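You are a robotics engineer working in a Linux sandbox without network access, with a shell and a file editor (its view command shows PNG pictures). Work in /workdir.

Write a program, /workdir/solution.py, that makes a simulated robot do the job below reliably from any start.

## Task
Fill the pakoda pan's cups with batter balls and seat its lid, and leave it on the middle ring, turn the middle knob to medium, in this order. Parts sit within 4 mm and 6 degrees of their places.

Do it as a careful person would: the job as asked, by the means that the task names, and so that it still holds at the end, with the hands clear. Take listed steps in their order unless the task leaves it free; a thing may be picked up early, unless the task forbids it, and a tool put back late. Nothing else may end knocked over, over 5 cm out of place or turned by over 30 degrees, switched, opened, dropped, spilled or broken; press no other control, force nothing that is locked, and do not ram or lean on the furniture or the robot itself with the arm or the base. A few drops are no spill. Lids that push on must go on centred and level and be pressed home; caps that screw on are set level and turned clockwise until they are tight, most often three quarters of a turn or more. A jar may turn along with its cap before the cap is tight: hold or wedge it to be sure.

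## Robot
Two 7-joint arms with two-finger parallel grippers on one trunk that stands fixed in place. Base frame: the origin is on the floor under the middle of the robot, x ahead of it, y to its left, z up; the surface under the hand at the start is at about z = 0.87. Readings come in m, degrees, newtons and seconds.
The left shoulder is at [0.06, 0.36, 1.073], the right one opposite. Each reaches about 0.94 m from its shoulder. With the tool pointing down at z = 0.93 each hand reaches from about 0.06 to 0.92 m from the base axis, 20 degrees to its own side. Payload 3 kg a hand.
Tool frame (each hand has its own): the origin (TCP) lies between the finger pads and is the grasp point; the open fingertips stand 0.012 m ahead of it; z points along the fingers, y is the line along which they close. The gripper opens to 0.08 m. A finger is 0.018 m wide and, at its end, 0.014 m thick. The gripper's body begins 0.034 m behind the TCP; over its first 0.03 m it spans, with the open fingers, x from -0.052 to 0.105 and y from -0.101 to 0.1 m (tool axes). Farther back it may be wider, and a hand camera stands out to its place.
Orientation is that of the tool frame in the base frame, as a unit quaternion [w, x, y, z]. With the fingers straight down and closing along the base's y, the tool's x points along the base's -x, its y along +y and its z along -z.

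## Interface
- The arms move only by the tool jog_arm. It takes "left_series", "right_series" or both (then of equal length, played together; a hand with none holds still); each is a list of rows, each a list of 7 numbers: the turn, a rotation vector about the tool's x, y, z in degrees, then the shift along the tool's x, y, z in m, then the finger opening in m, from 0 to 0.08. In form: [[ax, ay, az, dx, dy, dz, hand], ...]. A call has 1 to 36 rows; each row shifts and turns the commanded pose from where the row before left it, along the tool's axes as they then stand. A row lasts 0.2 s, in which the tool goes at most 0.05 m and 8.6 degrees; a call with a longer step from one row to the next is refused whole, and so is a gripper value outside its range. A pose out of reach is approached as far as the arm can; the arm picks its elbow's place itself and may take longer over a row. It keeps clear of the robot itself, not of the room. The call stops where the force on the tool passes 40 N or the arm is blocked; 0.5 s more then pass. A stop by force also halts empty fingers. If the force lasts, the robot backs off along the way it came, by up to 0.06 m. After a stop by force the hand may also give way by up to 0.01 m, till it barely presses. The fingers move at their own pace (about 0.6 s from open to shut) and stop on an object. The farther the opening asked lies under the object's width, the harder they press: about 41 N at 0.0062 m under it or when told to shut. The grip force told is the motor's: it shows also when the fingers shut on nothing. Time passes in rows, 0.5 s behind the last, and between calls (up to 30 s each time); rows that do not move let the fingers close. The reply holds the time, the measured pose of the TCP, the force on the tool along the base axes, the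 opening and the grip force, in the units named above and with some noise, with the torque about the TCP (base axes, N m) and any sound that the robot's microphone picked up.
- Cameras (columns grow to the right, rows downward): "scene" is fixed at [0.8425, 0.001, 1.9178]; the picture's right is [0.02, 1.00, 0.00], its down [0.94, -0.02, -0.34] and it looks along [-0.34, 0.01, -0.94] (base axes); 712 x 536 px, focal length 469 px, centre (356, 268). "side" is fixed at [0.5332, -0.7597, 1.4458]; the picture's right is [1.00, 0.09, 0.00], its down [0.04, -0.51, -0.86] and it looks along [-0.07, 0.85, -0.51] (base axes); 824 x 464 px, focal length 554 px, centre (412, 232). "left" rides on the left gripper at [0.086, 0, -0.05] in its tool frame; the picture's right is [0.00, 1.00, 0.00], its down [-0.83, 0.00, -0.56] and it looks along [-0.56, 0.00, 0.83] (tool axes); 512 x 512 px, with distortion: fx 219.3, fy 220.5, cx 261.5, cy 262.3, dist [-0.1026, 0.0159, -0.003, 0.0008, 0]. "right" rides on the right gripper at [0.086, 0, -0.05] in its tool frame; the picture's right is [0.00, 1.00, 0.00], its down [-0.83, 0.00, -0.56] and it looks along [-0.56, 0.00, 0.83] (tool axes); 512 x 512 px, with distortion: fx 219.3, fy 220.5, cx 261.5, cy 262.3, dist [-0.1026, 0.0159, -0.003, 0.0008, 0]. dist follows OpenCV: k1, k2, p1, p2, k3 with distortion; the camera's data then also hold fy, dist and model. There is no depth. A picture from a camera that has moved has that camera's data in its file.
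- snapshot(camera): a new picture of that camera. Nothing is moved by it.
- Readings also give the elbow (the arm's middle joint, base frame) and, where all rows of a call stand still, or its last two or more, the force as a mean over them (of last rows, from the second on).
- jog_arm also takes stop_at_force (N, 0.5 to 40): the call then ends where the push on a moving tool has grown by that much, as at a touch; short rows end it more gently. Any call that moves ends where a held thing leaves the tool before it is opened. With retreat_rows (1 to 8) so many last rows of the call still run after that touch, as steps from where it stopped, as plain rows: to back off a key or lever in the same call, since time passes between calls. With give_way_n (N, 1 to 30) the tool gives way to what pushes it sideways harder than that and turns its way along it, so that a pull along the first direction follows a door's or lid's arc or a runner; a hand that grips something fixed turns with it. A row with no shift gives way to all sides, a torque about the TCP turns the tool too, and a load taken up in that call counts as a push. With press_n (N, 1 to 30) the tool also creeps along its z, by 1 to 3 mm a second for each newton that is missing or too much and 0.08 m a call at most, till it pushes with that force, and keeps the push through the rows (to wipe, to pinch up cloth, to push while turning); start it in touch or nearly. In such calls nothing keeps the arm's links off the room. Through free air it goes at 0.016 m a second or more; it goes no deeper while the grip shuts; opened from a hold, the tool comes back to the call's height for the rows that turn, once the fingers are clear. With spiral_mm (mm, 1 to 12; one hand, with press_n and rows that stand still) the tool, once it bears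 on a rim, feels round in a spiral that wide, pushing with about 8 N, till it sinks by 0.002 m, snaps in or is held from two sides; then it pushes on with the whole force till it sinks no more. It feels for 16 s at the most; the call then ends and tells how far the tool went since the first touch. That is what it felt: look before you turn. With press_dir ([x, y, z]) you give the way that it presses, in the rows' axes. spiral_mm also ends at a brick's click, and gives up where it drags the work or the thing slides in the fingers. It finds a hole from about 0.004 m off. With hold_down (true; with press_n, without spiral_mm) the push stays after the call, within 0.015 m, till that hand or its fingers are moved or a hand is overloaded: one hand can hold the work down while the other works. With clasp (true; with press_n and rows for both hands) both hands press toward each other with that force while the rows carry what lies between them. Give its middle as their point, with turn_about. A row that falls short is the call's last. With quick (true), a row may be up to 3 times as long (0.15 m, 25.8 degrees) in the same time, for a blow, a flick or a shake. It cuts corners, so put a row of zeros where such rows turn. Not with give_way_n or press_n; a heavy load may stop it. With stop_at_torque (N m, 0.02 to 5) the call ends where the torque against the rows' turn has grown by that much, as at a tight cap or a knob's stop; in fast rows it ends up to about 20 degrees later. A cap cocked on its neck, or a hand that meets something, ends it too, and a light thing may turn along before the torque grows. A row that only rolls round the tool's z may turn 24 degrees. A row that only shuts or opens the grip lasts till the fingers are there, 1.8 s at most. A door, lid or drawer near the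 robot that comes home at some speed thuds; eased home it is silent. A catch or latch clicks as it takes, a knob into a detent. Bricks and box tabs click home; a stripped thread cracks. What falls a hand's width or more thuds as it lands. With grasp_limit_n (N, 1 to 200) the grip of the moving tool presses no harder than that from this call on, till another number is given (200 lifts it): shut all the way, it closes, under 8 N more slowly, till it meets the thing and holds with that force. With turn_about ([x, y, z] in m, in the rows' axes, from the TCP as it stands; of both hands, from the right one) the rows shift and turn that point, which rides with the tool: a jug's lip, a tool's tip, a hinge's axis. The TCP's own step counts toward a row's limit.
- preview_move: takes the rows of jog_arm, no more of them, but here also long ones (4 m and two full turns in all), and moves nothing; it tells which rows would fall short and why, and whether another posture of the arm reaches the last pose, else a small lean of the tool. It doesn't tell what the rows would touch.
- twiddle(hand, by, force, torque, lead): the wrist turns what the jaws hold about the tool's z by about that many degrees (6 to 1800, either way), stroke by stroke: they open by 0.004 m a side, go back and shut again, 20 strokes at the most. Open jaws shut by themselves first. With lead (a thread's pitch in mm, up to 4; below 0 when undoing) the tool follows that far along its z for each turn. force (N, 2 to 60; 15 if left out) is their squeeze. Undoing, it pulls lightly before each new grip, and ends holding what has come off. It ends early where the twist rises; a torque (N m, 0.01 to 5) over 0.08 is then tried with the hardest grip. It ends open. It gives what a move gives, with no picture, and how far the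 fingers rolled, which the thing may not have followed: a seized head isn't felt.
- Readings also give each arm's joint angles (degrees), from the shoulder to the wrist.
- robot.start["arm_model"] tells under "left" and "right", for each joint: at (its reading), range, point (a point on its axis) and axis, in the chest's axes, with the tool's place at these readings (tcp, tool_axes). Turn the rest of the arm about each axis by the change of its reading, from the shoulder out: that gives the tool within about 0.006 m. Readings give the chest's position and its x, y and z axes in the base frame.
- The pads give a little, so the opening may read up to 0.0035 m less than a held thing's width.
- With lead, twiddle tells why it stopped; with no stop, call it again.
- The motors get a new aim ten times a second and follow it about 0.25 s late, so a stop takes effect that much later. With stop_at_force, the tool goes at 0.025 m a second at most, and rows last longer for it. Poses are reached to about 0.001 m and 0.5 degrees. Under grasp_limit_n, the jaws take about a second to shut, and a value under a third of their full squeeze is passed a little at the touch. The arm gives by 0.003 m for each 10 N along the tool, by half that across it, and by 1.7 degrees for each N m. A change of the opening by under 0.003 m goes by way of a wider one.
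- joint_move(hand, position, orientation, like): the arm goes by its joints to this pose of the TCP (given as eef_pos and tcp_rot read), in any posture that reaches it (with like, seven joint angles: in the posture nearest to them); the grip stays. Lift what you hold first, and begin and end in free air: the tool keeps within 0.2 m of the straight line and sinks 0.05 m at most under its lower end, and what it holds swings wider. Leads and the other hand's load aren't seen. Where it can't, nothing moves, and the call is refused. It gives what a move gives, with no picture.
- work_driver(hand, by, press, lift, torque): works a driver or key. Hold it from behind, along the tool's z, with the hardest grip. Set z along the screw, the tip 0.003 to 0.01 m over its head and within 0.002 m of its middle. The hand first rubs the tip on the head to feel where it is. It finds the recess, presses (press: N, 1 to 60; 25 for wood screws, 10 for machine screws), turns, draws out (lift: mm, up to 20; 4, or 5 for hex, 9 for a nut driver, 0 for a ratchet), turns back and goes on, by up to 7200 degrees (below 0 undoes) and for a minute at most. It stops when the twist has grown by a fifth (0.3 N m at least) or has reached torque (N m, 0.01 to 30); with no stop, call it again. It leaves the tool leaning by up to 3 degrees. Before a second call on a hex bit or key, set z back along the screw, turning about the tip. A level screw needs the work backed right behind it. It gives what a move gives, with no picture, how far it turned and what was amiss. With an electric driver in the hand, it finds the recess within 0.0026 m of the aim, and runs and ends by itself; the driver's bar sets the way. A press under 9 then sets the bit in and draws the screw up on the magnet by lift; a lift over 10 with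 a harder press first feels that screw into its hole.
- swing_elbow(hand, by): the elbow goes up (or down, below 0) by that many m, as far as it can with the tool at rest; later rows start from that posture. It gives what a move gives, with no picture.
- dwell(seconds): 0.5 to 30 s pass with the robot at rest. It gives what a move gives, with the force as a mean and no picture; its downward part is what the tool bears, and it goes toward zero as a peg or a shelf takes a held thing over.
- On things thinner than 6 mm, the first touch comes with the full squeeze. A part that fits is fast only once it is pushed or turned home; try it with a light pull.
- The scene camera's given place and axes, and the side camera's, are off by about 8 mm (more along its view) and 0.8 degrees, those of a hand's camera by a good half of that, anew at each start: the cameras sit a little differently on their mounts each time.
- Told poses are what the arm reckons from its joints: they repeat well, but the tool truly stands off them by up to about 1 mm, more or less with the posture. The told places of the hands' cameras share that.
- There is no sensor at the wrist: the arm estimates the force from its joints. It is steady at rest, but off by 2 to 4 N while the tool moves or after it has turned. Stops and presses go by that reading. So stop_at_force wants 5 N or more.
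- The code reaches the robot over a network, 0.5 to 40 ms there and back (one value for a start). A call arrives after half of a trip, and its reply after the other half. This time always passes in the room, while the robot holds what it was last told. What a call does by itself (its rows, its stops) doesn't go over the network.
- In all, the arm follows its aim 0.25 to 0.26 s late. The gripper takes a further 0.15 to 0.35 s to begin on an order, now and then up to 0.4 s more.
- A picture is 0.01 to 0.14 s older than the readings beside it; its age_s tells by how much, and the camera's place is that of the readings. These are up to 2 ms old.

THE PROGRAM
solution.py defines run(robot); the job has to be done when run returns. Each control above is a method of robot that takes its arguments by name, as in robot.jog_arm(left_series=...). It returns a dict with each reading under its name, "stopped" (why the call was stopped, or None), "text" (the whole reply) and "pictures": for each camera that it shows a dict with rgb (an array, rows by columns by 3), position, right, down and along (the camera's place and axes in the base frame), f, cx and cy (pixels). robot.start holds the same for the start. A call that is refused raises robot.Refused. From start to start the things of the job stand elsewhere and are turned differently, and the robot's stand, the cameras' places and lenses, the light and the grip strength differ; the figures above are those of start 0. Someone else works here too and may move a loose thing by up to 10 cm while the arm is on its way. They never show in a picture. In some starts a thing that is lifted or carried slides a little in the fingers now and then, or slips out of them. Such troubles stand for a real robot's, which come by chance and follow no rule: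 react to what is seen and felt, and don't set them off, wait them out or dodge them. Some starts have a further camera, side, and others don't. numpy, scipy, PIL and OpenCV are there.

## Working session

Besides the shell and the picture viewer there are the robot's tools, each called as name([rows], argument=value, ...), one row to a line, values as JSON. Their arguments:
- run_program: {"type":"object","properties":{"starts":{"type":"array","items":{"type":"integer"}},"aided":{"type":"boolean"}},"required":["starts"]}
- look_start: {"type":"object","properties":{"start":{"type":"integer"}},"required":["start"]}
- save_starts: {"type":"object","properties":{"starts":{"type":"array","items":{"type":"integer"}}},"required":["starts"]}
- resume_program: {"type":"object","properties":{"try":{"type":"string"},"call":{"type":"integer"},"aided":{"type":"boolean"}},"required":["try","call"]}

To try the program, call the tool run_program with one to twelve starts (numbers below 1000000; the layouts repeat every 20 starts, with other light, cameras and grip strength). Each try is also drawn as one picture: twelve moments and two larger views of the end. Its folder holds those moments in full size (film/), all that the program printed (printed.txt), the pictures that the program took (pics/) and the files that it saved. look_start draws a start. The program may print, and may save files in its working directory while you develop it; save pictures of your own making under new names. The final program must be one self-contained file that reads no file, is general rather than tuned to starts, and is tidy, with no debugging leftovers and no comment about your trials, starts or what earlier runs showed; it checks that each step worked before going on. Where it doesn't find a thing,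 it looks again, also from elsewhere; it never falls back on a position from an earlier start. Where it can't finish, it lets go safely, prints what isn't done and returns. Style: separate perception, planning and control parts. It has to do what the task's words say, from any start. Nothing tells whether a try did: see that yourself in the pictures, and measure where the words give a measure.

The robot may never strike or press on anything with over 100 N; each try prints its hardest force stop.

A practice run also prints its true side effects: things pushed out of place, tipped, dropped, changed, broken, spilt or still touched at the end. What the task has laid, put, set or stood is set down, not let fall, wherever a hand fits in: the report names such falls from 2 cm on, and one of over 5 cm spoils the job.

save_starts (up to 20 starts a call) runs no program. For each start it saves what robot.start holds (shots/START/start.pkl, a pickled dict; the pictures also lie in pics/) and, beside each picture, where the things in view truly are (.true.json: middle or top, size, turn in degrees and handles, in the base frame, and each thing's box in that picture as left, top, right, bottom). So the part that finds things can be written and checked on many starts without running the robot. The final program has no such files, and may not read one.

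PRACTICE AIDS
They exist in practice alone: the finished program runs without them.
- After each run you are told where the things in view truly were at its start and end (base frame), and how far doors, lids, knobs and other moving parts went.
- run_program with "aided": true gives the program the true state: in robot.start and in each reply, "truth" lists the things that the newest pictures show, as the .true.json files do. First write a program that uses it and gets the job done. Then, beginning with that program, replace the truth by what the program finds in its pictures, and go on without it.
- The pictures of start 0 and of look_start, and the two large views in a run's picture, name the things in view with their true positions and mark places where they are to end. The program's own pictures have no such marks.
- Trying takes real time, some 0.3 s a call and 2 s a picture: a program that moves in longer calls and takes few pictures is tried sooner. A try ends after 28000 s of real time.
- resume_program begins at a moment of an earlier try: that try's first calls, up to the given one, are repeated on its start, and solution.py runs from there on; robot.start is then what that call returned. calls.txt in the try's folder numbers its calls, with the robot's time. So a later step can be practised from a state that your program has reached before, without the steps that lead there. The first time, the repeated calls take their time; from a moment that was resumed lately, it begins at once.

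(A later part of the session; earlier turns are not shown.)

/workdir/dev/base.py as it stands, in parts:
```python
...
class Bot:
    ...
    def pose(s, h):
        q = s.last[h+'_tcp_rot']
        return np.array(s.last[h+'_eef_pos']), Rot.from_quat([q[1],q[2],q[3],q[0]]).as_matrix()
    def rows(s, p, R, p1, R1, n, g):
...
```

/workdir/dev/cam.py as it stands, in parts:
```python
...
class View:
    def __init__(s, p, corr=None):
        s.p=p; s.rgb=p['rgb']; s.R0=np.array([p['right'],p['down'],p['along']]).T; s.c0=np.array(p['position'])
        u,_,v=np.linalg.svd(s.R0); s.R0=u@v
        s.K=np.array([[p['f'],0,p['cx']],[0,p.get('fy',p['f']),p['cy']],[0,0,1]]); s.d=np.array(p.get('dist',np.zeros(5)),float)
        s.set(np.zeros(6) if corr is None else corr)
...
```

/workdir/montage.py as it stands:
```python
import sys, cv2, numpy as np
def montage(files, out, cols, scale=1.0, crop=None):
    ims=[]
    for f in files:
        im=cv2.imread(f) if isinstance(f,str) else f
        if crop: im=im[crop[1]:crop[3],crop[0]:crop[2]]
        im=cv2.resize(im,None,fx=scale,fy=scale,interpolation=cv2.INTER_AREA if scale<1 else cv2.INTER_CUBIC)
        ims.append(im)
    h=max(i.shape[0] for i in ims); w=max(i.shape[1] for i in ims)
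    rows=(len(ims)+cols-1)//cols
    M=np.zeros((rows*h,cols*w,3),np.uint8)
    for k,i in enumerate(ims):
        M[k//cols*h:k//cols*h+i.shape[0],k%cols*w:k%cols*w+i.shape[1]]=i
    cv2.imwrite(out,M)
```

View /workdir/v/a.png

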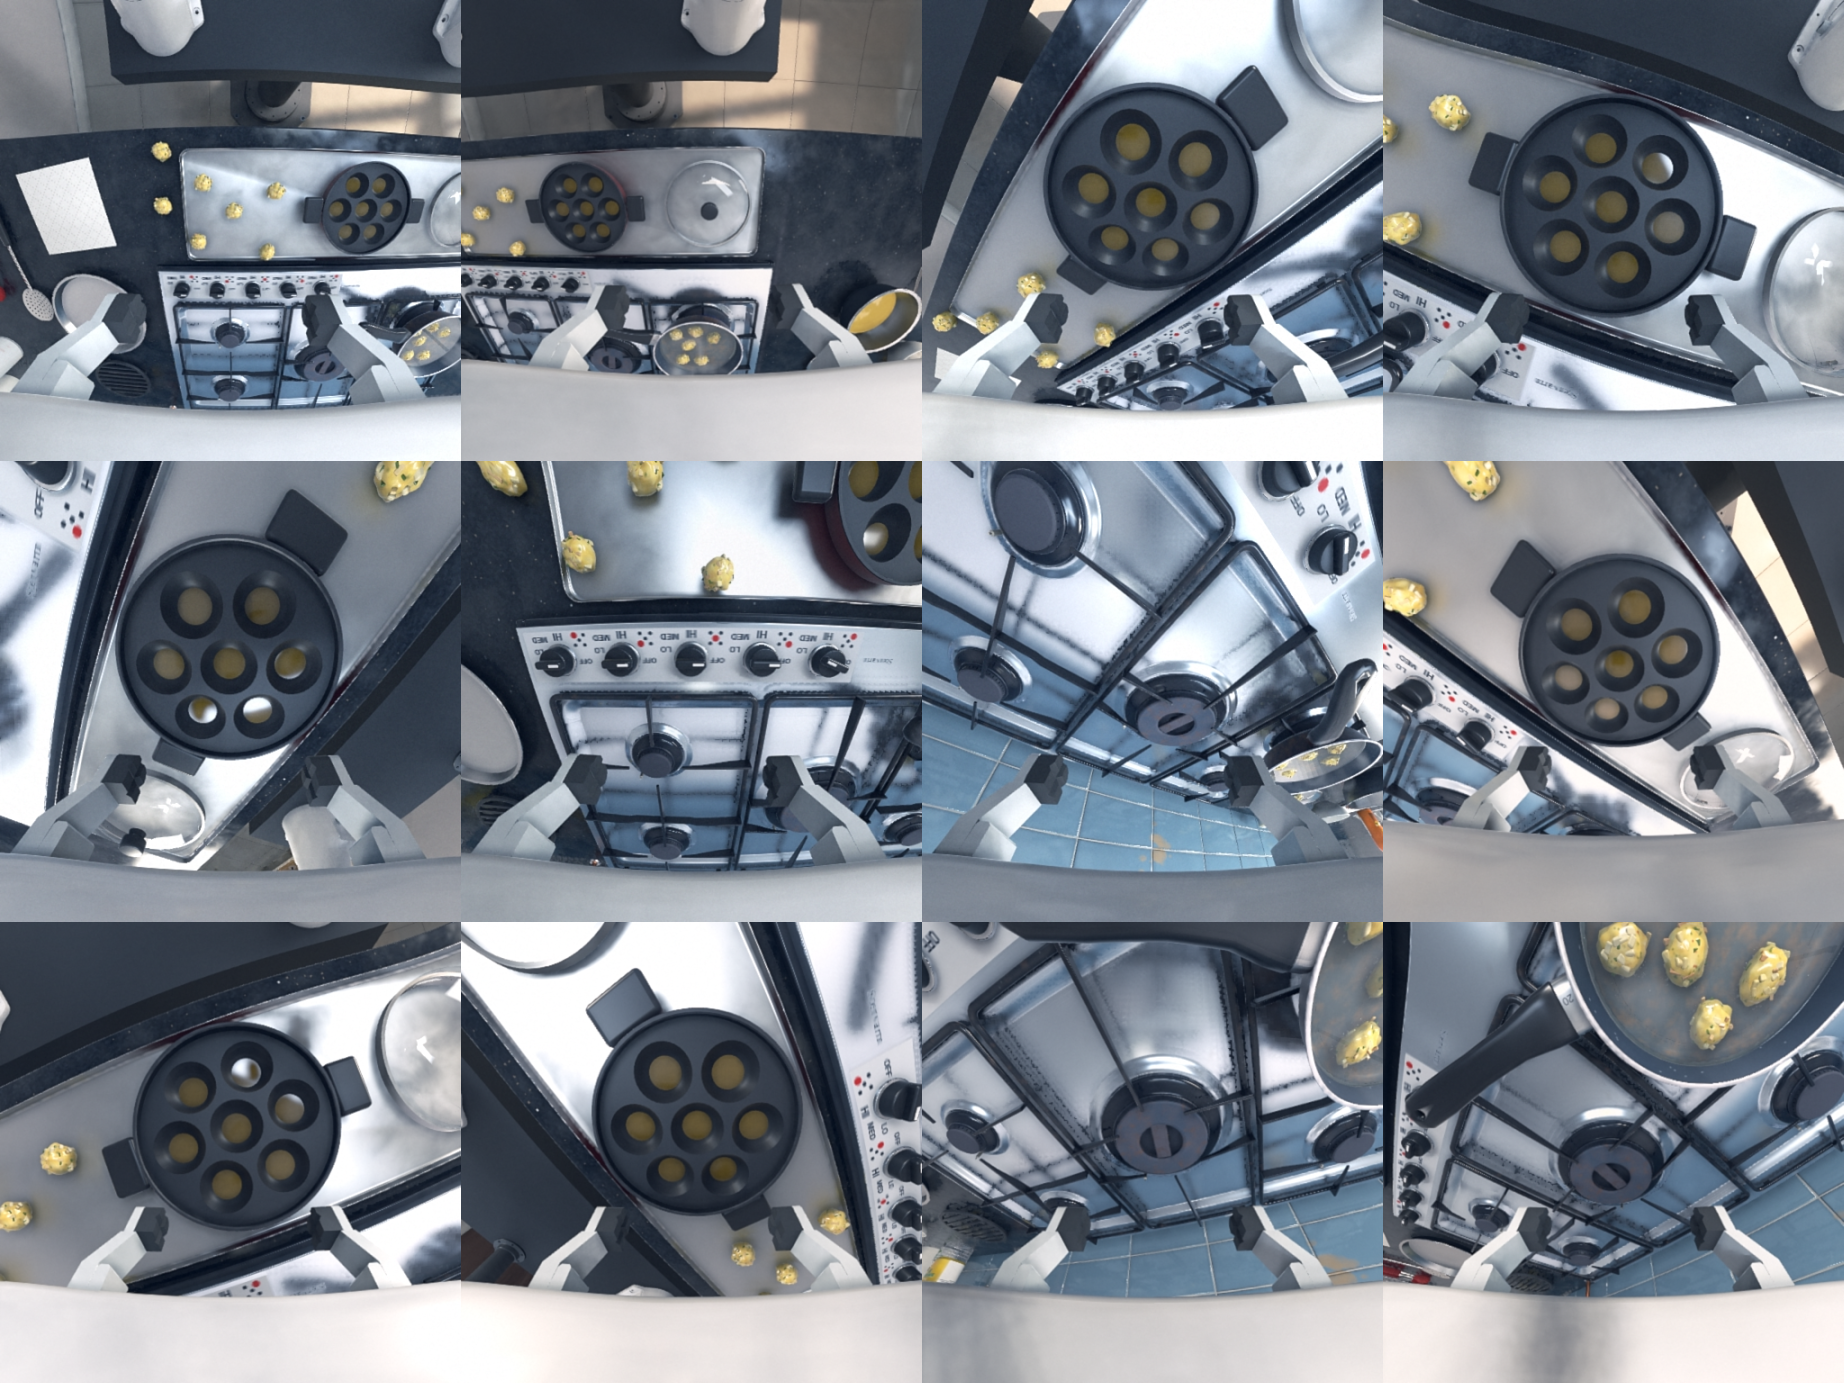

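View /workdir/v/b.png

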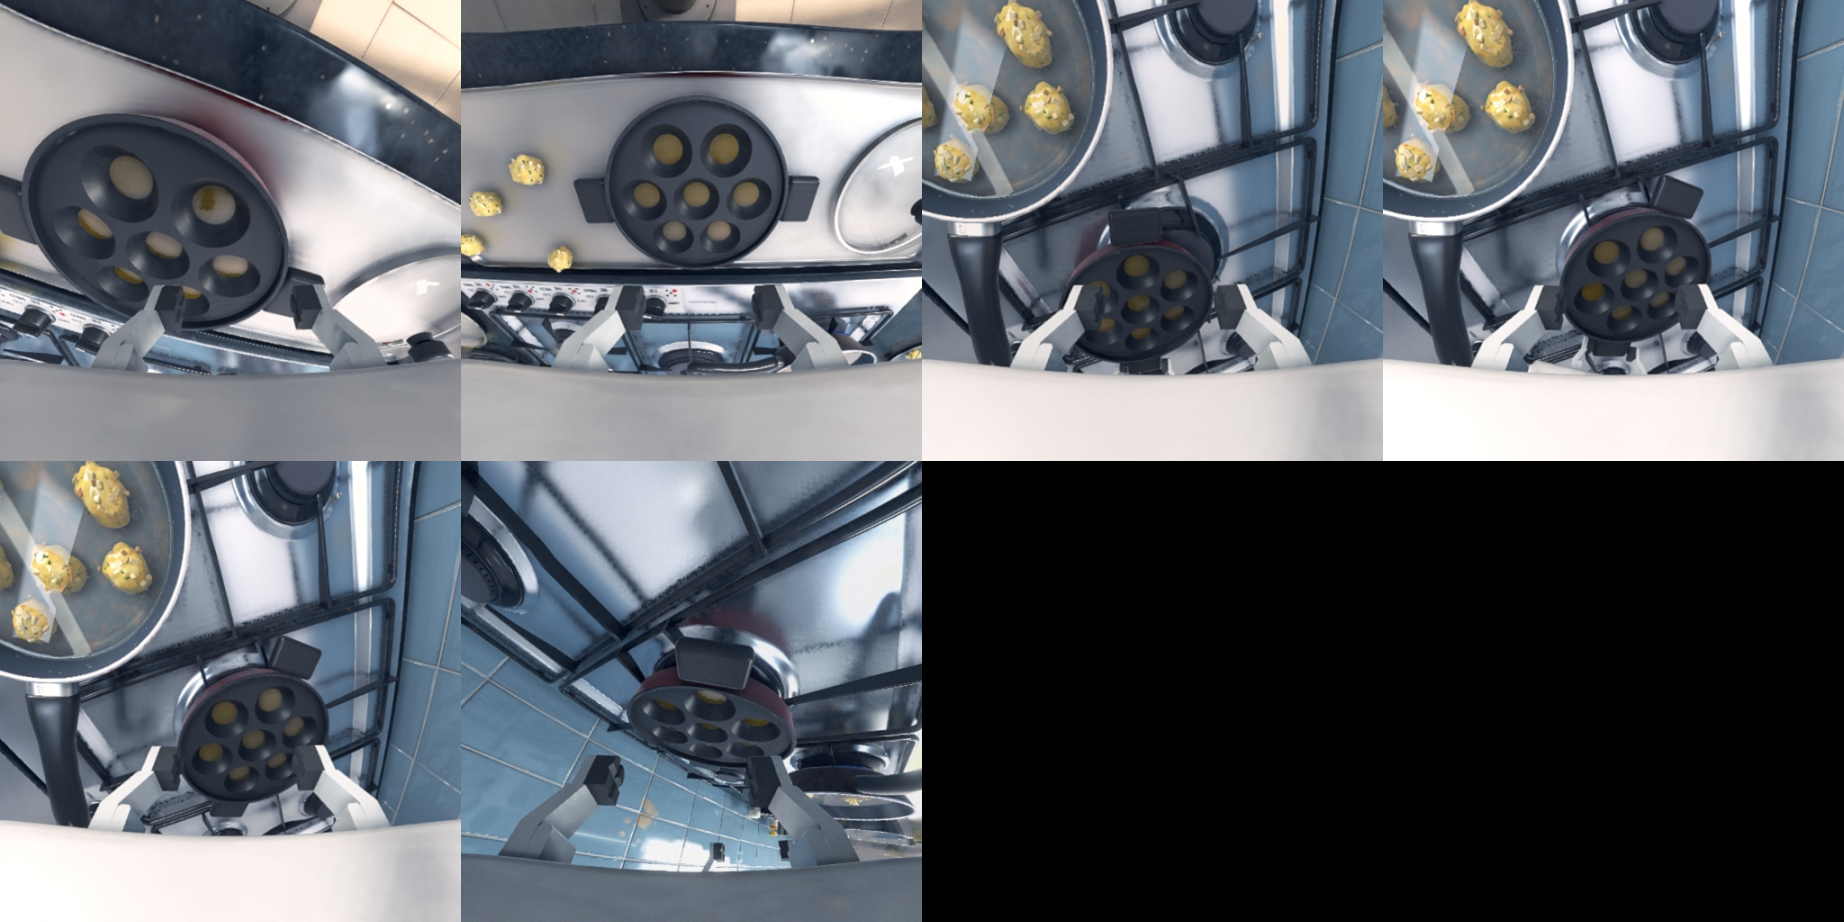

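```bash
cd /workdir && python3 -c "
import pickle,sys,json
from montage import montage
L={r:pickle.load(open('runs/%s/shots.pkl'%r,'rb')) for r in ('004_start2','005_start2','006_start19')}
for r,S in L.items(): print(r,[(i,s['cam'],s['tag']) for i,s in enumerate(S)])
g=lambda r,i:L[r][i]['pictures'][L[r][i]['cam']]['rgb'][...,::-1]
ims=[g('006_start19',i) for i,s in enumerate(L['006_start19']) if s['tag'].startswith('lid') or s['tag']=='end']
ims+=[g('005_start2',i) for i,s in enumerate(L['005_start2']) if s['cam'] in('left','right')][-5:]
montage(ims[:12],'v/a.png',4,0.9)
for t in json.load(open('shots/1/pics/000_scene.true.json'))['things']:
    if t['name'] in ('middle knob','middle ring','pakoda pan','glass lid','frying pan') or 'tray' in t['name']: print(t)
print([t['name'] for t in json.load(open('shots/1/pics/000_scene.true.json'))['things']])
"
```

```text
004_start2 [(0, 'right', ''), (1, 'right', ''), (2, 'right', ''), (3, 'right', ''), (4, 'right', ''), (5, 'right', ''), (6, 'right', ''), (7, 'right', ''), (8, 'left', ''), (9, 'left', ''), (10, 'left', ''), (11, 'scene', '')]
005_start2 [(0, 'right', ''), (1, 'right', ''), (2, 'right', ''), (3, 'right', ''), (4, 'right', ''), (5, 'right', ''), (6, 'right', ''), (7, 'right', ''), (8, 'right', ''), (9, 'scene', ''), (10, 'left', ''), (11, 'left', ''), (12, 'left', ''), (13, 'right', ''), (14, 'right', ''), (15, 'right', '')]
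006_start19 [(0, 'right', 'survey'), (1, 'right', 'cal'), (2, 'right', 'cal'), (3, 'right', 'cal'), (4, 'right', 'cal'), (5, 'right', 'handle'), (6, 'left', 'cal'), (7, 'left', 'cal'), (8, 'left', 'cal'), (9, 'left', 'cal'), (10, 'left', 'lid'), (11, 'left', 'lid'), (12, 'left', 'lid'), (13, 'left', 'lidheld'), (14, 'left', 'lidover'), (15, 'left', 'lidon'), (16, 'left', 'pre'), (17, 'right', 'pre'), (18, 'left', 'held'), (19, 'right', 'held'), (20, 'left', 'held'), (21, 'right', 'held'), (22, 'side', ''), (23, 'left', 'held'), (24, 'right', 'held'), (25, 'side', ''), (26, 'scene', ''), (27, 'left', 'end'), (28, 'right', 'end')]
{'name': 'middle ring', 'top': [0.894, 0.054, 0.916], 'size': [0.17, 0.17], 'yaw': -90.0}
{'name': 'pakoda pan', 'centre': [0.461, 0.067, 0.888], 'size': [0.256, 0.189, 0.029], 'yaw': -90.0, 'tilt': 0, 'foot_top_z': [0.874, 0.903], 'box': [300, 296, 368, 389]}
{'name': 'glass lid', 'centre': [0.459, 0.322, 0.904], 'size': [0.177, 0.177, 0.06], 'yaw': -90.0, 'tilt': 0, 'foot_top_z': [0.874, 0.934], 'box': [261, 401, 330, 475]}
{'name': 'middle knob', 'centre': [0.638, -0.156, 0.904], 'handles': [[0.638, -0.156, 0.908]], 'moves': 'turns', 'axis': [0.0, 0.0, 1.0], 'pivot': [0.638, -0.156, 0.891], 'now': 0.0, 'shut_open': [0.0, 160.0], 'box': [299, 239, 312, 253]}
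{'name': 'frying pan', 'centre': [0.754, 0.224, 0.948], 'size': [0.37, 0.205, 0.065], 'yaw': -114.0, 'tilt': 0, 'foot_top_z': [0.916, 0.981], 'handles': [[0.709, 0.122, 0.968]], 'box': [130, 301, 257, 424]}
['middle ring', 'pakoda pan', 'batter ball', 'batter ball', 'batter ball', 'batter ball', 'batter ball', 'batter ball', 'batter ball', 'glass lid', 'middle knob', 'pakoda', 'pakoda', 'frying pan', 'pakoda', 'front right knob']
```

View /workdir/v/a.png

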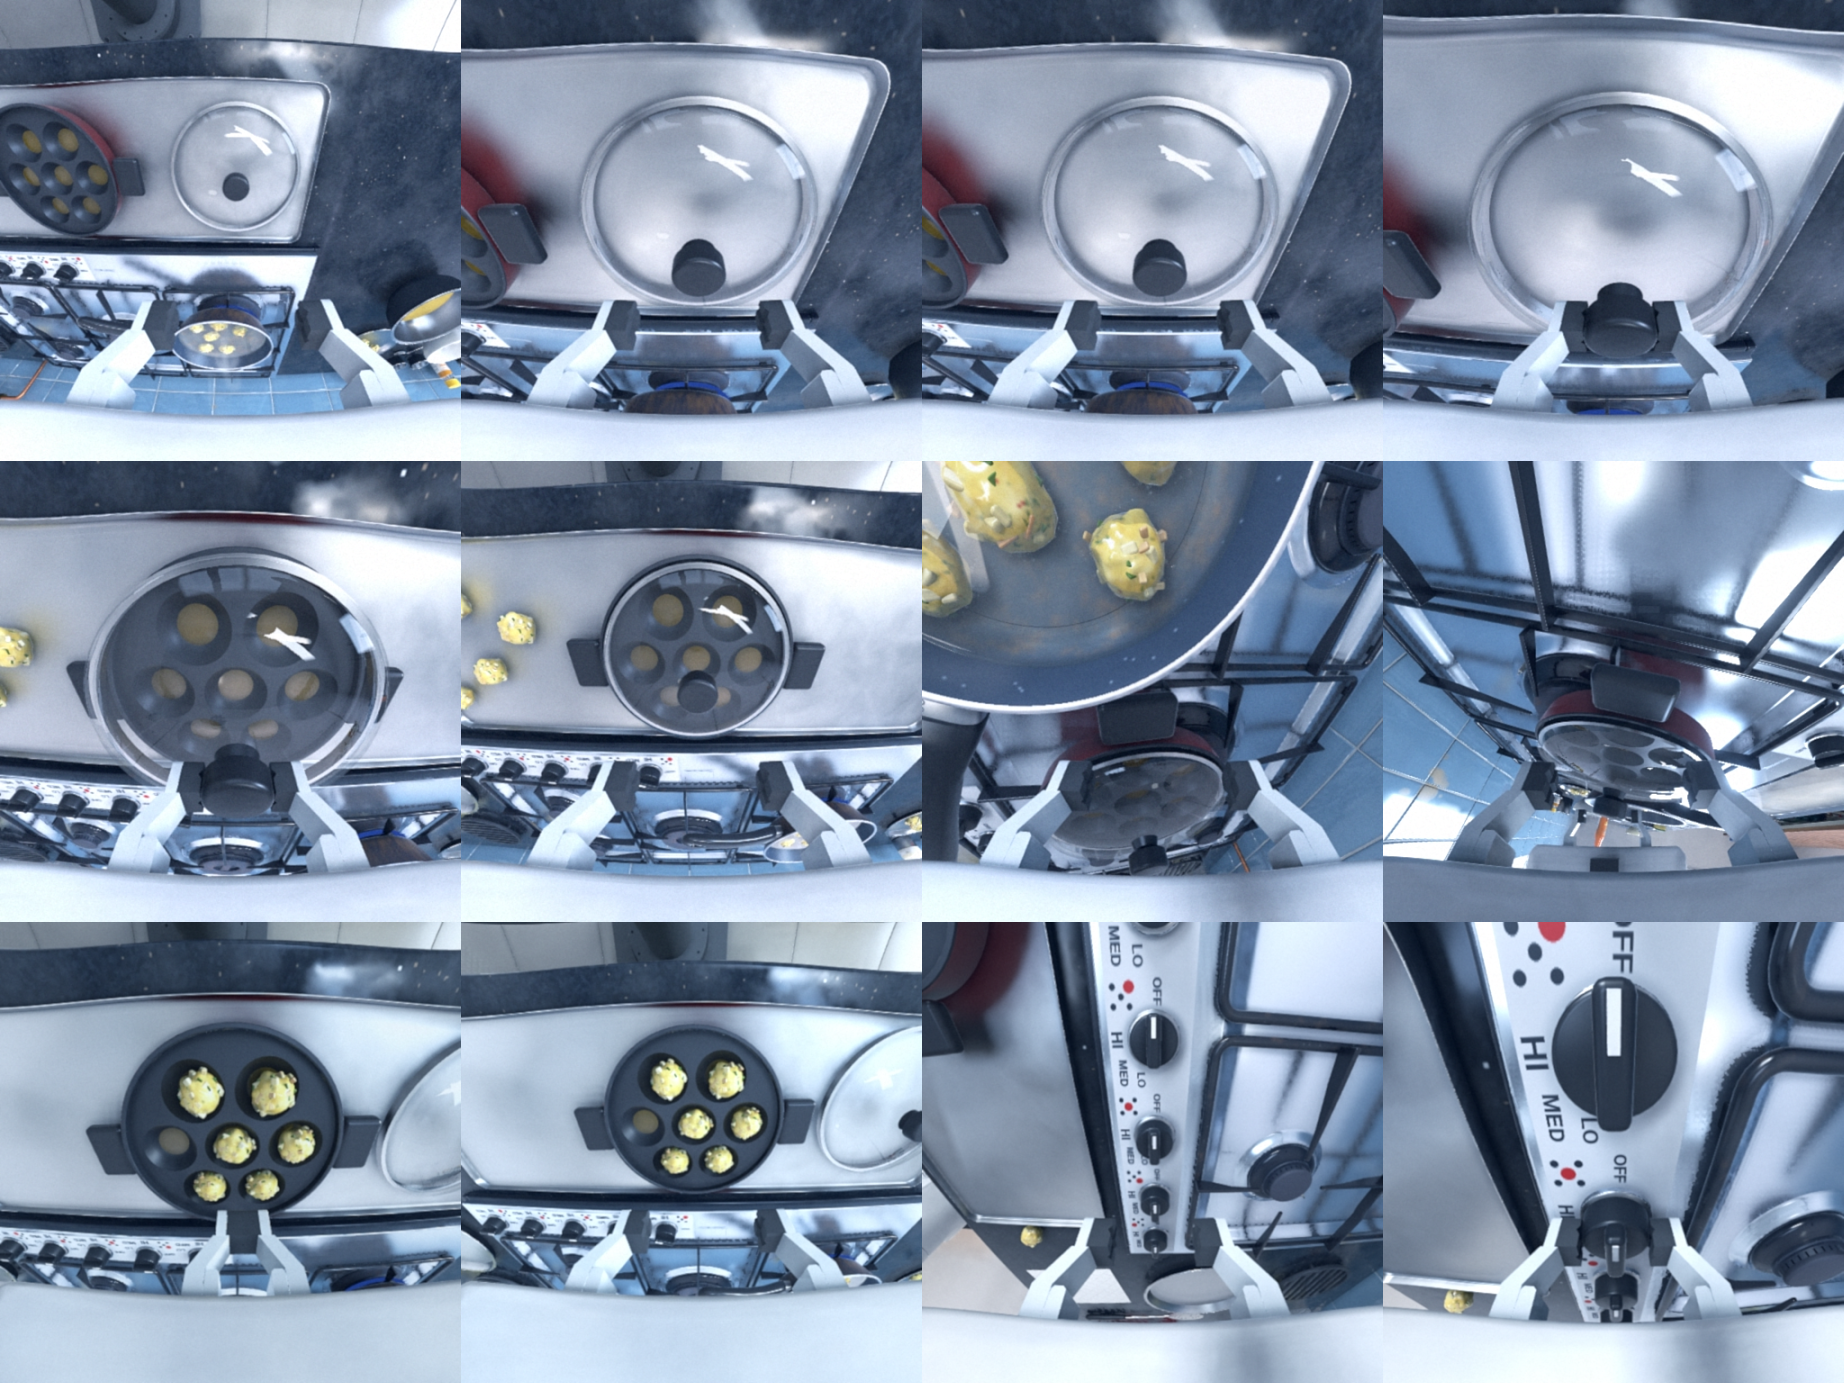

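```bash
mkdir -p /workdir/src && cd /workdir && cat > src/0_geometry.py <<'EOF'
"""Fill the pakoda pan, seat its lid, set it on the middle ring, turn the middle knob to medium.

The parts of this file, in order: geometry, the known shapes of the things, perception (what the
hand cameras show), planning (where the hands go), control (how they get there) and the job.
Lengths are in m, angles in degrees, places in the base frame.
"""
from collections import namedtuple
from itertools import product

import cv2
import numpy as np
from scipy import fft
from scipy.optimize import least_squares
from scipy.spatial.transform import Rotation

# ======================================================================================= geometry

UP = np.array([0.0, 0.0, 1.0])
FINGERS_DOWN = np.diag([-1.0, 1.0, -1.0])


def turn(axis, angle):
    return Rotation.from_euler(axis, angle, degrees=True).as_matrix()


def heading(angle):
    return turn("z", angle)[:, 0]


def bearing(vector):
    return np.degrees(np.arctan2(vector[1], vector[0]))


def wrap(angle, period=360.0, about=0.0):
    return (angle - about + period / 2) % period - period / 2 + about


def apart(a, b):
    """Distance as seen from above."""
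    return np.linalg.norm((np.asarray(a) - b)[..., :2], axis=-1)


def at_height(point, z):
    return np.array([point[0], point[1], z])


class Place(namedtuple("Place", "foot yaw")):
    """Where an upright thing stands: the middle of its underside and its turn about the vertical."""

    def to_base(self, points):
        return np.asarray(points) @ turn("z", self.yaw).T + self.foot

    def to_own(self, points):
        return (np.asarray(points) - self.foot) @ turn("z", self.yaw)


class Pose(namedtuple("Pose", "point axes")):
    """A hand's grasp point and its tool axes."""

    @staticmethod
    def down(point, yaw=0.0, lean=0.0):
        """Fingers down, the camera facing along yaw; lean tips the fingers away from the camera."""
        return Pose(np.asarray(point, float), turn("z", yaw) @ turn("y", -lean) @ FINGERS_DOWN)

    def to_base(self, points):
        return np.asarray(points) @ self.axes.T + self.point

    def shifted(self, shift):
        return Pose(self.point + shift, self.axes)

    def at_height(self, z):
        return Pose(at_height(self.point, z), self.axes)


EOF
cat > src/1_shapes.py <<'EOF'
# ========================================================================================= shapes
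# An outline is an array of edge points [x, y, z, normal x, normal y] about a thing's foot.


def circle(radius, height, centre=(0.0, 0.0)):
    count = int(np.clip(2 * np.pi * radius / 0.005, 24, 100))
    angles = np.linspace(0, 2 * np.pi, count, endpoint=False)
    normals = np.c_[np.cos(angles), np.sin(angles)]
    return np.c_[radius * normals + centre[:2], np.full(count, height), normals]


def rectangle(half, height, centre=(0.0, 0.0), corner=0.004, spacing=0.003):
    sides = []
    for axis, sign in product((0, 1), (-1, 1)):
        normal, along = sign * np.eye(2)[axis], np.eye(2)[1 - axis]
        end = half[1 - axis] - corner
        sides += [[*(centre + half[axis] * normal + step * along), height, *normal]
                  for step in np.linspace(-end, end, int(2 * end / spacing) + 2)]
    return np.array(sides)


COUNTER_Z = 0.87
TRAY_HALF = np.array([0.1125, 0.365])
TRAY_FLOOR, TRAY_RIM = 0.004, 0.012
TRAY = rectangle(TRAY_HALF, TRAY_RIM, corner=0.02, spacing=0.008)

BALL_RADIUS, BALL_HALF_HEIGHT = 0.017, 0.014

PAN_RADIUS, PAN_HEIGHT, PAN_PLATE = 0.0937, 0.028, 0.021
HANDLE_WIDTH, HANDLE_END, HANDLE_HEIGHT = 0.052, 0.128, 0.020
CUPS = np.array([np.zeros(3)] + [0.056 * heading(30 + 60 * k) for k in range(6)])
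CUP_SEATS = CUPS + 0.019 * UP
HANDLES = np.vstack([rectangle((HANDLE_WIDTH / 2, 0.016), 0.025, (0.0, side * (HANDLE_END - 0.016)))
                     for side in (-1, 1)])
HANDLES = HANDLES[HANDLES[:, 1] * HANDLES[:, 4] >= 0]
PAN_BODY = np.vstack([circle(PAN_RADIUS, PAN_HEIGHT), HANDLES])
PAN = np.vstack([PAN_BODY] + [circle(0.0242, PAN_PLATE, cup) for cup in CUPS])
EMPTY_PAN = np.vstack([PAN] + [circle(0.0145, 0.0067, cup) for cup in CUPS])

LID_RADIUS, LID_KNOB_RADIUS, LID_HEIGHT = 0.0885, 0.016, 0.060
LID_BAND = np.vstack([circle(LID_RADIUS, 0.012), circle(0.083, 0.014)])
LID_KNOB = circle(LID_KNOB_RADIUS, LID_HEIGHT - 0.002)
LID = np.vstack([LID_BAND] + 6 * [LID_KNOB])
COVERED_PAN = np.vstack([PAN_BODY, HANDLES, LID_BAND + [0, 0, PAN_PLATE, 0, 0]])

PANEL_HEIGHT, RING_HEIGHT = 0.021, 0.046
KNOB_PITCH, KNOB_RADIUS, KNOB_HEIGHT = 0.078, 0.0165, 0.026
KNOB = circle(KNOB_RADIUS, 0.012)
KNOB_ROW = np.vstack([KNOB + [0, k * KNOB_PITCH, 0, 0, 0] for k in range(-2, 3)])
BURNER = np.vstack([circle(0.059, -0.007), circle(0.028, -0.007)])

FRYING_PAN_RADIUS, FRYING_PAN_HEIGHT = 0.1025, 0.045
FRYING_PAN = circle(FRYING_PAN_RADIUS, FRYING_PAN_HEIGHT)


EOF
cat > src/2_perception.py <<'EOF'
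# ===================================================================================== perception


def edge_field(image):
    """Each pixel's edge as a complex number: twice the angle of its normal, strength 0 to 1."""
    slope = (cv2.Sobel(image, cv2.CV_32F, 1, 0) + 1j * cv2.Sobel(image, cv2.CV_32F, 0, 1)) / 8
    return (slope ** 2).mean(axis=2) / ((np.abs(slope) ** 2).mean(axis=2) + 4.0)


class View:
    """A hand camera's picture. mount is the camera's error on its mount: a shift and a turn."""

    def __init__(self, picture, hand_pose, opening, mount):
        self.rgb = cv2.GaussianBlur(np.asarray(picture["rgb"], np.float32), (0, 0), 0.7)
        self.edges = edge_field(self.rgb)
        self.focal = np.array([picture["f"], picture.get("fy", picture["f"])])
        self.centre = np.array([picture["cx"], picture["cy"]])
        self.distortion = np.array(picture.get("dist", np.zeros(5)), float)
        axes = np.array([picture["right"], picture["down"], picture["along"]]).T
        self.told = Pose(np.array(picture["position"]), Rotation.from_matrix(axes).as_matrix())
        self.remount(mount)
        self.clear = self._clear_of_gripper(hand_pose, opening)

    def remount(self, mount):
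        self.eye = self.told.to_base(mount[:3])
        self.axes = self.told.axes @ Rotation.from_rotvec(mount[3:]).as_matrix()

    def _clear_of_gripper(self, hand_pose, opening):
        def pixels(points):
            return np.round(self.project(hand_pose.to_base(points))).astype(np.int32)

        rows, columns = self.rgb.shape[:2]
        mask = np.zeros((rows, columns), np.uint8)
        mask[3:-3, 3:-3] = 1
        finger = [(-0.002, 0.015), (0.017, 0.015), (0.0, -0.034), (0.032, -0.034)]
        for side in (-1, 1):
            corners = [[x, side * (opening / 2 + y), z] for x in (-0.013, 0.013) for y, z in finger]
            cv2.fillConvexPoly(mask, cv2.convexHull(pixels(corners)), 0)
        body = pixels([[0.026, y, -0.031] for y in np.linspace(-0.07, 0.07, 15)])
        cv2.fillPoly(mask, [np.vstack([body, [[2 * columns, rows], [-columns, rows]]]).astype(np.int32)], 0)
        return mask > 0

    def project(self, points):
        seen = (np.asarray(points) - self.eye) @ self.axes
        depth = np.maximum(seen[..., 2], 1e-3)
        x, y = seen[..., 0] / depth, seen[..., 1] / depth
        k1, k2, p1, p2, k3 = self.distortion
        r2 = np.minimum(x * x + y * y, 4.0)
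        gain = 1 + r2 * (k1 + r2 * (k2 + r2 * k3))
        bent = np.stack([x * gain + 2 * p1 * x * y + p2 * (r2 + 2 * x * x),
                         y * gain + p1 * (r2 + 2 * y * y) + 2 * p2 * x * y], axis=-1)
        return np.where((r2 < 4.0)[..., None], bent * self.focal + self.centre, -100.0)

    def rays(self, pixels):
        """Unit directions from the eye."""
        lens = np.array([[self.focal[0], 0, self.centre[0]], [0, self.focal[1], self.centre[1]], [0, 0, 1]])
        flat = cv2.undistortPointsIter(np.asarray(pixels, float).reshape(-1, 1, 2), lens, self.distortion,
                                       None, None, (cv2.TERM_CRITERIA_COUNT, 30, 0)).reshape(-1, 2)
        rays = np.c_[flat, np.ones(len(flat))] @ self.axes.T
        return rays / np.linalg.norm(rays, axis=1, keepdims=True)

    def nearest(self, image, pixels):
        column, row = np.moveaxis(np.round(pixels).astype(int), -1, 0)
        return image[row.clip(0, image.shape[0] - 1), column.clip(0, image.shape[1] - 1)]

    def shows(self, pixels):
        return self.nearest(self.clear, pixels)

    def colours(self, pixels):
        """The colours at a two-dimensional array of pixels."""
        return cv2.remap(self.rgb, pixels.astype(np.float32), None, cv2.INTER_CUBIC)

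    def trace(self, outline, place):
        """An outline's pixels, and its normals there."""
        tangents = np.c_[-outline[:, 4], outline[:, 3], np.zeros(len(outline))]
        pixels = self.project(place.to_base(outline[:, :3]))
        along = self.project(place.to_base(outline[:, :3] + 1e-4 * tangents)) - pixels
        along /= np.linalg.norm(along, axis=1, keepdims=True) + 1e-12
        return pixels, np.c_[along[:, 1], -along[:, 0]]


def agreement(views, outline, place):
    """How well the pictures' edges follow an outline: near 0 by chance, 1 at best."""
    total = shown = 0
    for view in views:
        pixels, normals = view.trace(outline, place)
        seen = view.shows(pixels)
        total += (view.nearest(view.edges, pixels) * (normals @ [1, -1j]) ** 2).real[seen].sum()
        shown += seen.sum()
    return total / max(shown, 0.6 * len(outline))


def scan(views, outline, around, reach, yaws=(0.0,), cell=0.002):
    """The place within reach (in x and y) of a point where an outline suits the pictures best."""
    inner = np.ceil(np.broadcast_to(reach, 2) / cell).astype(int)
    margin = int(np.linalg.norm(outline[:, :2], axis=1).max() / cell) + 3
    xs, ys = [np.arange(size) - size // 2 for size in map(fft.next_fast_len, 2 * (inner + margin))]
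    grid = np.dstack([*np.meshgrid(xs, ys), np.zeros((len(ys), len(xs)))])
    levels = []
    for height in np.unique(outline[:, 2]):
        field = np.zeros(grid.shape[:2], np.complex64)
        for view in views:
            pixels = view.project(around + cell * grid + height * UP)
            seen = cv2.erode(view.shows(pixels).astype(np.uint8), np.ones((3, 3)))
            field += edge_field(view.colours(pixels)) * seen
        levels.append((outline[outline[:, 2] == height], fft.fft2(field)))
    allowed = (np.abs(grid[..., :2]) <= inner).all(axis=2)
    best_score, best = -np.inf, None
    for yaw in yaws:
        spin, spectrum = np.exp(1j * np.radians(yaw)), 0
        for points, field in levels:
            spots = (points[:, :2] @ [1, 1j]) * spin / cell
            stencil = np.zeros_like(field)
            np.add.at(stencil, (np.round(spots.imag).astype(int), np.round(spots.real).astype(int)),
                      ((points[:, 3:] @ [1, 1j]) * spin) ** 2)
            spectrum = spectrum + field * fft.fft2(stencil).conj()
        scores = np.where(allowed, cv2.GaussianBlur(fft.ifft2(spectrum).real, (0, 0), 0.6), -np.inf)
        index = np.unravel_index(scores.argmax(), scores.shape)
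        if scores[index] > best_score:
            best_score, best = scores[index], Place(around + cell * grid[index], yaw)
    return best


def match_edges(view, outline, place, reach):
    """Outline points that have an edge within reach pixels, with that edge's pixel and normal."""
    pixels, normals = view.trace(outline, place)
    steps = np.arange(-reach - 1, reach + 1.1, 0.5)
    lines = pixels[:, None] + normals[:, None] * steps[:, None]
    sideways = (normals @ [[0, 1], [-1, 0]])[:, None]
    profile = sum(view.colours(lines + offset * sideways) for offset in (-1.5, 0, 1.5)) / 3
    slope = np.linalg.norm(profile[:, 2:] - profile[:, :-2], axis=2)
    before, here, after, steps = slope[:, :-2], slope[:, 1:-1], slope[:, 2:], steps[2:-2]
    peaks = (here >= before) & (here > after) & (here > 2.5)
    merit = peaks * np.sqrt(here) * np.exp(-(steps / reach) ** 2)
    best = np.arange(len(pixels)), merit.argmax(axis=1)
    found = (merit[best] > 0) & view.shows(lines[:, 0]) & view.shows(lines[:, -1])
    offset = steps[best[1]] + 0.25 * (before - after)[best] / np.minimum((before - 2 * here + after)[best], -1e-6)
    return outline[found, :3], (pixels + normals * offset[:, None])[found], normals[found]


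def edge_errors(views, matches, place):
    return np.concatenate([((view.project(place.to_base(points)) - pixels) * normals).sum(axis=1)
                           for view, (points, pixels, normals) in zip(views, matches)])


def nudged(place, change, free):
    """A place changed by mm and degrees in its free coordinates (of x, y, z and t, the turn)."""
    step = np.zeros(4)
    step[["xyzt".index(name) for name in free]] = change
    return Place(place.foot + step[:3] / 1000, place.yaw + step[3])


def refine(views, outline, place, free="xy", reaches=(4, 3, 2, 2)):
    """Fit a roughly known place to the pictures' edges."""
    for reach in reaches:
        matches = [match_edges(view, outline, place, reach) for view in views]
        if sum(len(match[0]) for match in matches) < 10:
            break
        fit = least_squares(lambda change: edge_errors(views, matches, nudged(place, change, free)),
                            np.zeros(len(free)), loss="cauchy", f_scale=reach / 5)
        place = nudged(place, fit.x, free)
    return place


def calibrate(views, outline, places):
    """A camera's mount error and a thing's true place, from where each of its views shows the thing."""
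    units = np.r_[[1e-3] * 3, [np.radians(0.1)] * 3]
    mount, place = np.zeros(6), places[0]

    def errors(values):
        for view in views:
            view.remount(values[:6] * units)
        return np.r_[edge_errors(views, matches, nudged(place, values[6:], "xyzt")), 0.05 * values[:6]]

    for scale in (5.0, 0.6, 0.4, 0.4):
        matches = [match_edges(view, outline, seen, 2) for view, seen in zip(views, places)]
        values = least_squares(errors, np.r_[mount, np.zeros(4)], loss="cauchy", f_scale=scale).x
        errors(values)
        mount, place = values[:6], nudged(place, values[6:], "xyzt")
        places = [place] * len(views)
    return mount * units, place


EOF
cat > dev/lib.py <<'EOF'
import glob,pickle,sys,json,time
sys.path.insert(0,'/workdir')
for _f in sorted(glob.glob('/workdir/src/[0-9]_*.py')): exec(compile(open(_f).read(),_f,'exec'))
from montage import montage
np.set_printoptions(precision=4, suppress=True, linewidth=170)
def pose_of(r,h):
    q=r[h+'_tcp_rot']; return Pose(np.array(r[h+'_eef_pos']),Rotation.from_quat([*q[1:],q[0]]).as_matrix())
def mk(s,mount=None):
    h=s['cam']; return View(s['pictures'][h],pose_of(s['last'],h),s['last'][h+'_width'],np.zeros(6) if mount is None else mount)
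def load(r): return pickle.load(open(glob.glob('/workdir/runs/%03d_*/shots.pkl'%r)[0],'rb'))
def draw(v,items=(),k=2,text=''):
    im=v.rgb.copy(); im[~v.clear]=im[~v.clear]*[1,.6,.6]
    im=cv2.resize(np.clip(im,0,255).astype(np.uint8)[...,::-1],None,fx=k,fy=k,interpolation=cv2.INTER_CUBIC)
    for o,p in items:
        for u in v.project(p.to_base(o[:,:3])): cv2.circle(im,tuple(np.round(u*k+(k-1)/2).astype(int)),1,(0,255,0),-1)
    cv2.putText(im,text,(5,25),0,.8,(0,0,255),2)
    return im
def tr(T,n): return [t for t in T if t['name']==n]
EOF
cat > dev/t1.py <<'EOF'
from lib import *
for r in (6,7):
  S=load(r)
  T=S[0]['truth']; P=tr(T,'pakoda pan')[0]; print(P['centre'],P['yaw'])
  V=[mk(s) for s in S if s['tag']=='survey']
  t=time.time()
  p=scan(V,PAN,np.array([.5,0,.874]),(.3,.6),np.arange(-90,90,4)); print(p,time.time()-t,agreement(V,PAN,p))
  M={}
  for h in ('right','left'):
    V=[mk(s) for s in S if s['tag']=='cal' and s['cam']==h]
    t=time.time()
    ps=[refine([v],EMPTY_PAN,scan([v],EMPTY_PAN,p.foot,.03,p.yaw+np.arange(-4,5,2)),'xyzt') for v in V]
    print([ (q.foot.round(4),round(q.yaw,1),round(agreement([v],PAN,q),2)) for v,q in zip(V,ps)])
    m,q=calibrate(V,EMPTY_PAN,ps); M[h]=m
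    print(h,m[:3]*1000,np.degrees(m[3:]),q,[round(agreement([v],PAN,q),2) for v in V],time.time()-t)
  pickle.dump(M,open('/workdir/dev/cal%d.pkl'%r,'wb'))
montage([draw(v,[(EMPTY_PAN,q)]) for v in V[:2]],'/workdir/v/a.png',2,.9)
EOF
cd dev && python3 t1.py
```

```text
[0.458, 0.121, 0.888] -91.0
Place(foot=array([0.454, 0.122, 0.874]), yaw=np.int64(-2)) 1.1465396881103516 0.7627594939552934
[(array([0.4576, 0.1219, 0.8744]), np.float64(-0.5), np.float64(0.85)), (array([0.4578, 0.122 , 0.8748]), np.float64(-0.6), np.float64(0.89)), (array([0.4577, 0.1208, 0.8741]), np.float64(-0.6), np.float64(0.89)), (array([0.4568, 0.1213, 0.8738]), np.float64(-0.6), np.float64(0.83))]
right [ 0.3143 -1.3281  1.3306] [-0.3448 -0.3257  0.7821] Place(foot=array([0.4577, 0.1213, 0.873 ]), yaw=np.float64(-1.4198431347644132)) [np.float64(0.84), np.float64(0.9), np.float64(0.88), np.float64(0.85)] 0.49506282806396484
[(array([0.4565, 0.1196, 0.8758]), np.float64(-1.2), np.float64(0.89)), (array([0.4573, 0.1216, 0.8766]), np.float64(-1.0), np.float64(0.86)), (array([0.4586, 0.1231, 0.8762]), np.float64(-1.1), np.float64(0.87)), (array([0.4557, 0.1232, 0.8752]), np.float64(-1.4), np.float64(0.81))]
left [-1.1738  0.2985  3.4779] [-0.0732  0.3498  0.3975] Place(foot=array([0.4578, 0.1214, 0.8731]), yaw=np.float64(-1.4010621731417348)) [np.float64(0.88), np.float64(0.87), np.float64(0.87), np.float64(0.82)] 0.4890635013580322
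[0.461, 0.067, 0.888] -90.0
Place(foot=array([0.458, 0.066, 0.874]), yaw=np.int64(2)) 1.2815766334533691 0.5531530099189171
[(array([0.4536, 0.0671, 0.8762]), np.float64(0.3), np.float64(0.86)), (array([0.4606, 0.0602, 0.8787]), np.float64(0.2), np.float64(0.89)), (array([0.4703, 0.0651, 0.8768]), np.float64(0.2), np.float64(0.85))]
right [6.6232 3.8596 5.5386] [-0.0016 -0.194   0.1107] Place(foot=array([0.4622, 0.0671, 0.8733]), yaw=np.float64(0.09512531710594897)) [np.float64(0.86), np.float64(0.89), np.float64(0.86)] 0.39326024055480957
[(array([0.4603, 0.0668, 0.8635]), np.float64(0.4), np.float64(0.88)), (array([0.4567, 0.0697, 0.8656]), np.float64(0.5), np.float64(0.9)), (array([0.4641, 0.0693, 0.8694]), np.float64(-0.3), np.float64(0.45))]
left [-0.9771  3.7675 -7.2139] [-0.4882 -0.0163  0.97  ] Place(foot=array([0.4616, 0.0674, 0.8725]), yaw=np.float64(-0.4445579191517493)) [np.float64(0.89), np.float64(0.9), np.float64(0.86)] 0.46896934509277344
```

View /workdir/v/a.png

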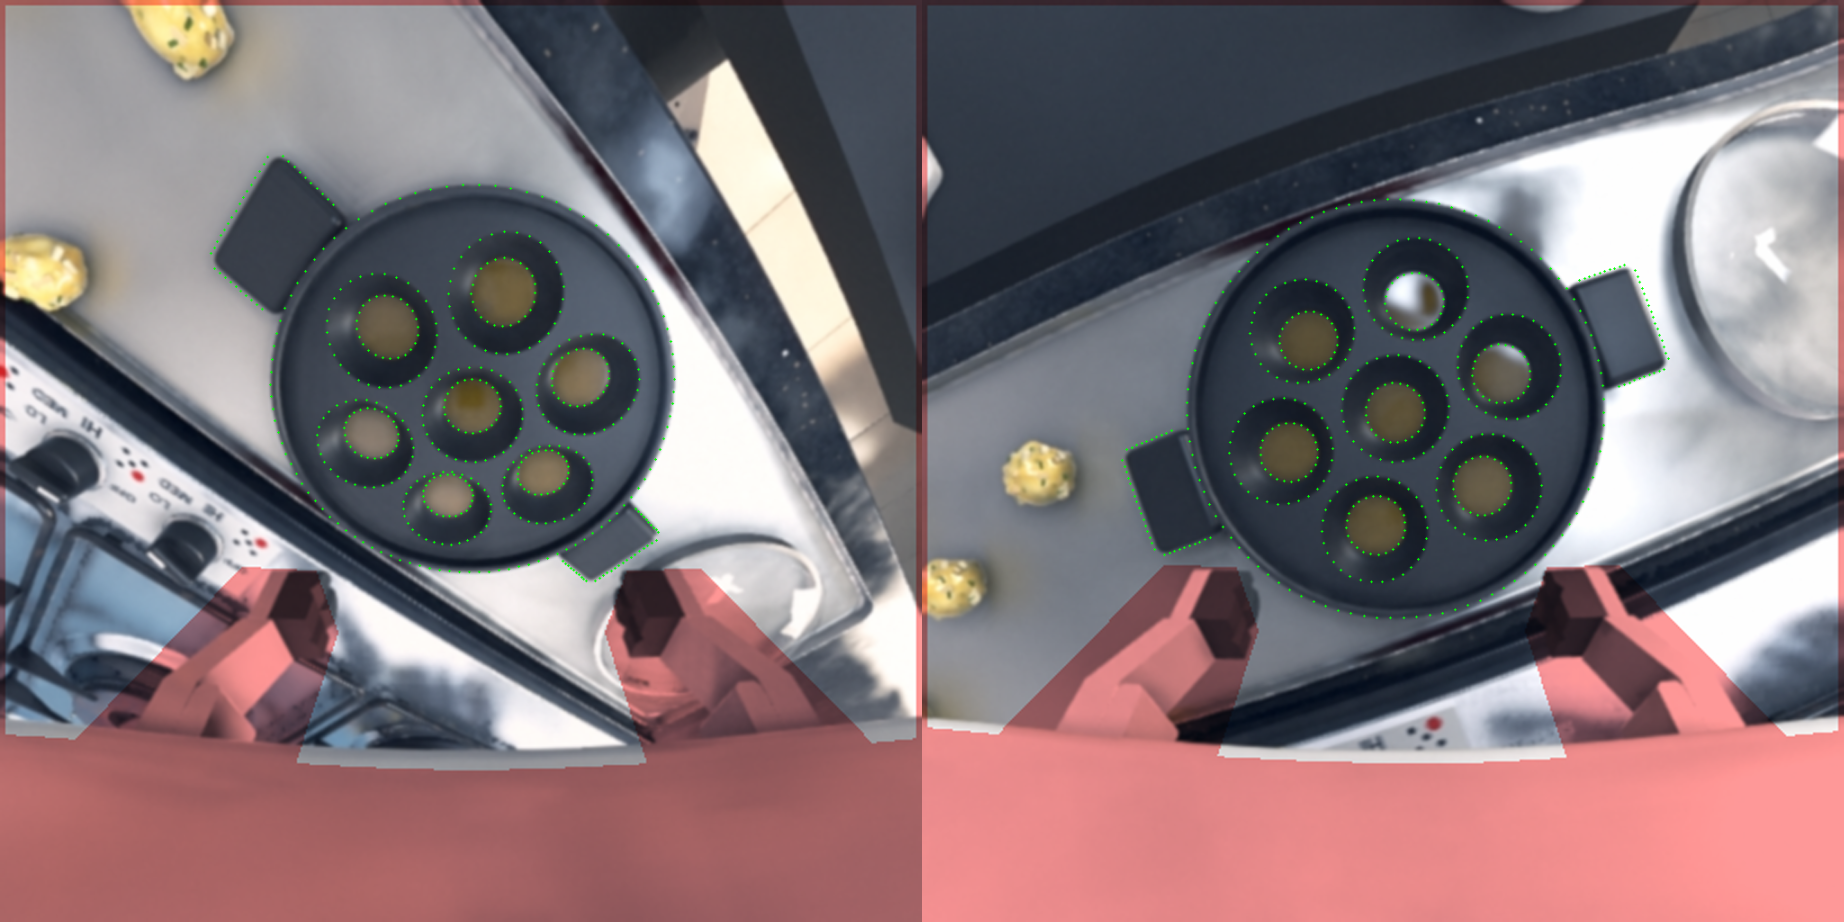

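```bash
cd /workdir && sed -i 's/pixels(\[\[0.026, y, -0.031\]/pixels([[0.026, y, -0.028]/' src/2_perception.py && cat > dev/t2.py <<'EOF'
from lib import *
S=load(7); M=pickle.load(open('/workdir/dev/cal7.pkl','rb'))
g=lambda tag,h=None:[mk(s,M[s['cam']]) for s in S if s['tag']==tag and (h is None or s['cam']==h)]
V=g('survey'); c=np.array([.55,0.05,.87]); R={}
def go(n,V,o,c,reach,yaws=(0,),cell=.002,free='xy'):
    t=time.time(); p=scan(V,o,c,reach,yaws,cell); q=refine(V,o,p,free); print(n,p.foot,p.yaw,q.foot,round(q.yaw,2),[round(float(agreement([v],o,q)),2) for v in V],round(time.time()-t,2)); R[n]=(o,q); return o,q
it=[go('tray',V,TRAY,np.array([.46,.07,.87]),(.12,.3),np.arange(-30,30,1),.005,'xyt'),
go('lid',V,LID,c+.004*UP,(.3,.6)),
go('row',V,KNOB_ROW,c+PANEL_HEIGHT*UP,(.3,.6),np.arange(-10,11,1),.002,'xyt'),
go('fry',V,FRYING_PAN,c+[.2,0,.046],(.3,.6)),
go('burner',V,BURNER,c+[.3,0,.046],(.2,.4))]
ims=[draw(v,it) for v in V]
V=g('panel'); ims+=[draw(V[0],[go('row',V,KNOB_ROW,c+PANEL_HEIGHT*UP,(.3,.6),np.arange(-10,11,1),.002,'xyt')])]
for v in g('ring'): ims+=[draw(v,[go('burner',[v],BURNER,c+[.3,0,.046],(.2,.4)),go('fry',[v],FRYING_PAN,c+[.2,0,.046],(.3,.6))])]
montage(ims,'/workdir/v/a.png',3,.65)
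EOF
cd dev && python3 t2.py
```

```text
tray [0.46  0.065 0.87 ] 0 [0.4579 0.0667 0.87  ] -0.37 [0.63, 0.84] 0.15
lid [0.458 0.322 0.874] 0 [0.4591 0.3218 0.874 ] 0.0 [0.3, 0.81] 0.46
row [ 0.632 -0.158  0.891] 0 [ 0.6335 -0.1594  0.891 ] -1.1 [0.63, 0.21] 0.46
fry [ 0.456 -0.008  0.916] 0 [ 0.4575 -0.0074  0.916 ] 0.0 [0.49, 0.12] 0.2
burner [ 0.712 -0.274  0.916] 0 [ 0.7133 -0.2737  0.916 ] 0.0 [0.3, 0.5] 0.09
row [ 0.64  -0.158  0.891] 0 [ 0.6394 -0.1585  0.891 ] 0.4 [0.61] 0.35
burner [0.892 0.052 0.916] 0 [0.8929 0.0514 0.916 ] 0.0 [0.75] 0.05
fry [0.796 0.296 0.916] 0 [0.7924 0.2963 0.916 ] 0.0 [0.85] 0.12
burner [0.892 0.054 0.916] 0 [0.8913 0.0536 0.916 ] 0.0 [0.77] 0.06
fry [0.796 0.072 0.916] 0 [0.7961 0.0724 0.916 ] 0.0 [0.36] 0.12
burner [0.892 0.056 0.916] 0 [0.8914 0.057  0.916 ] 0.0 [0.75] 0.06
fry [0.806 0.108 0.916] 0 [0.8056 0.1084 0.916 ] 0.0 [0.33] 0.13
```

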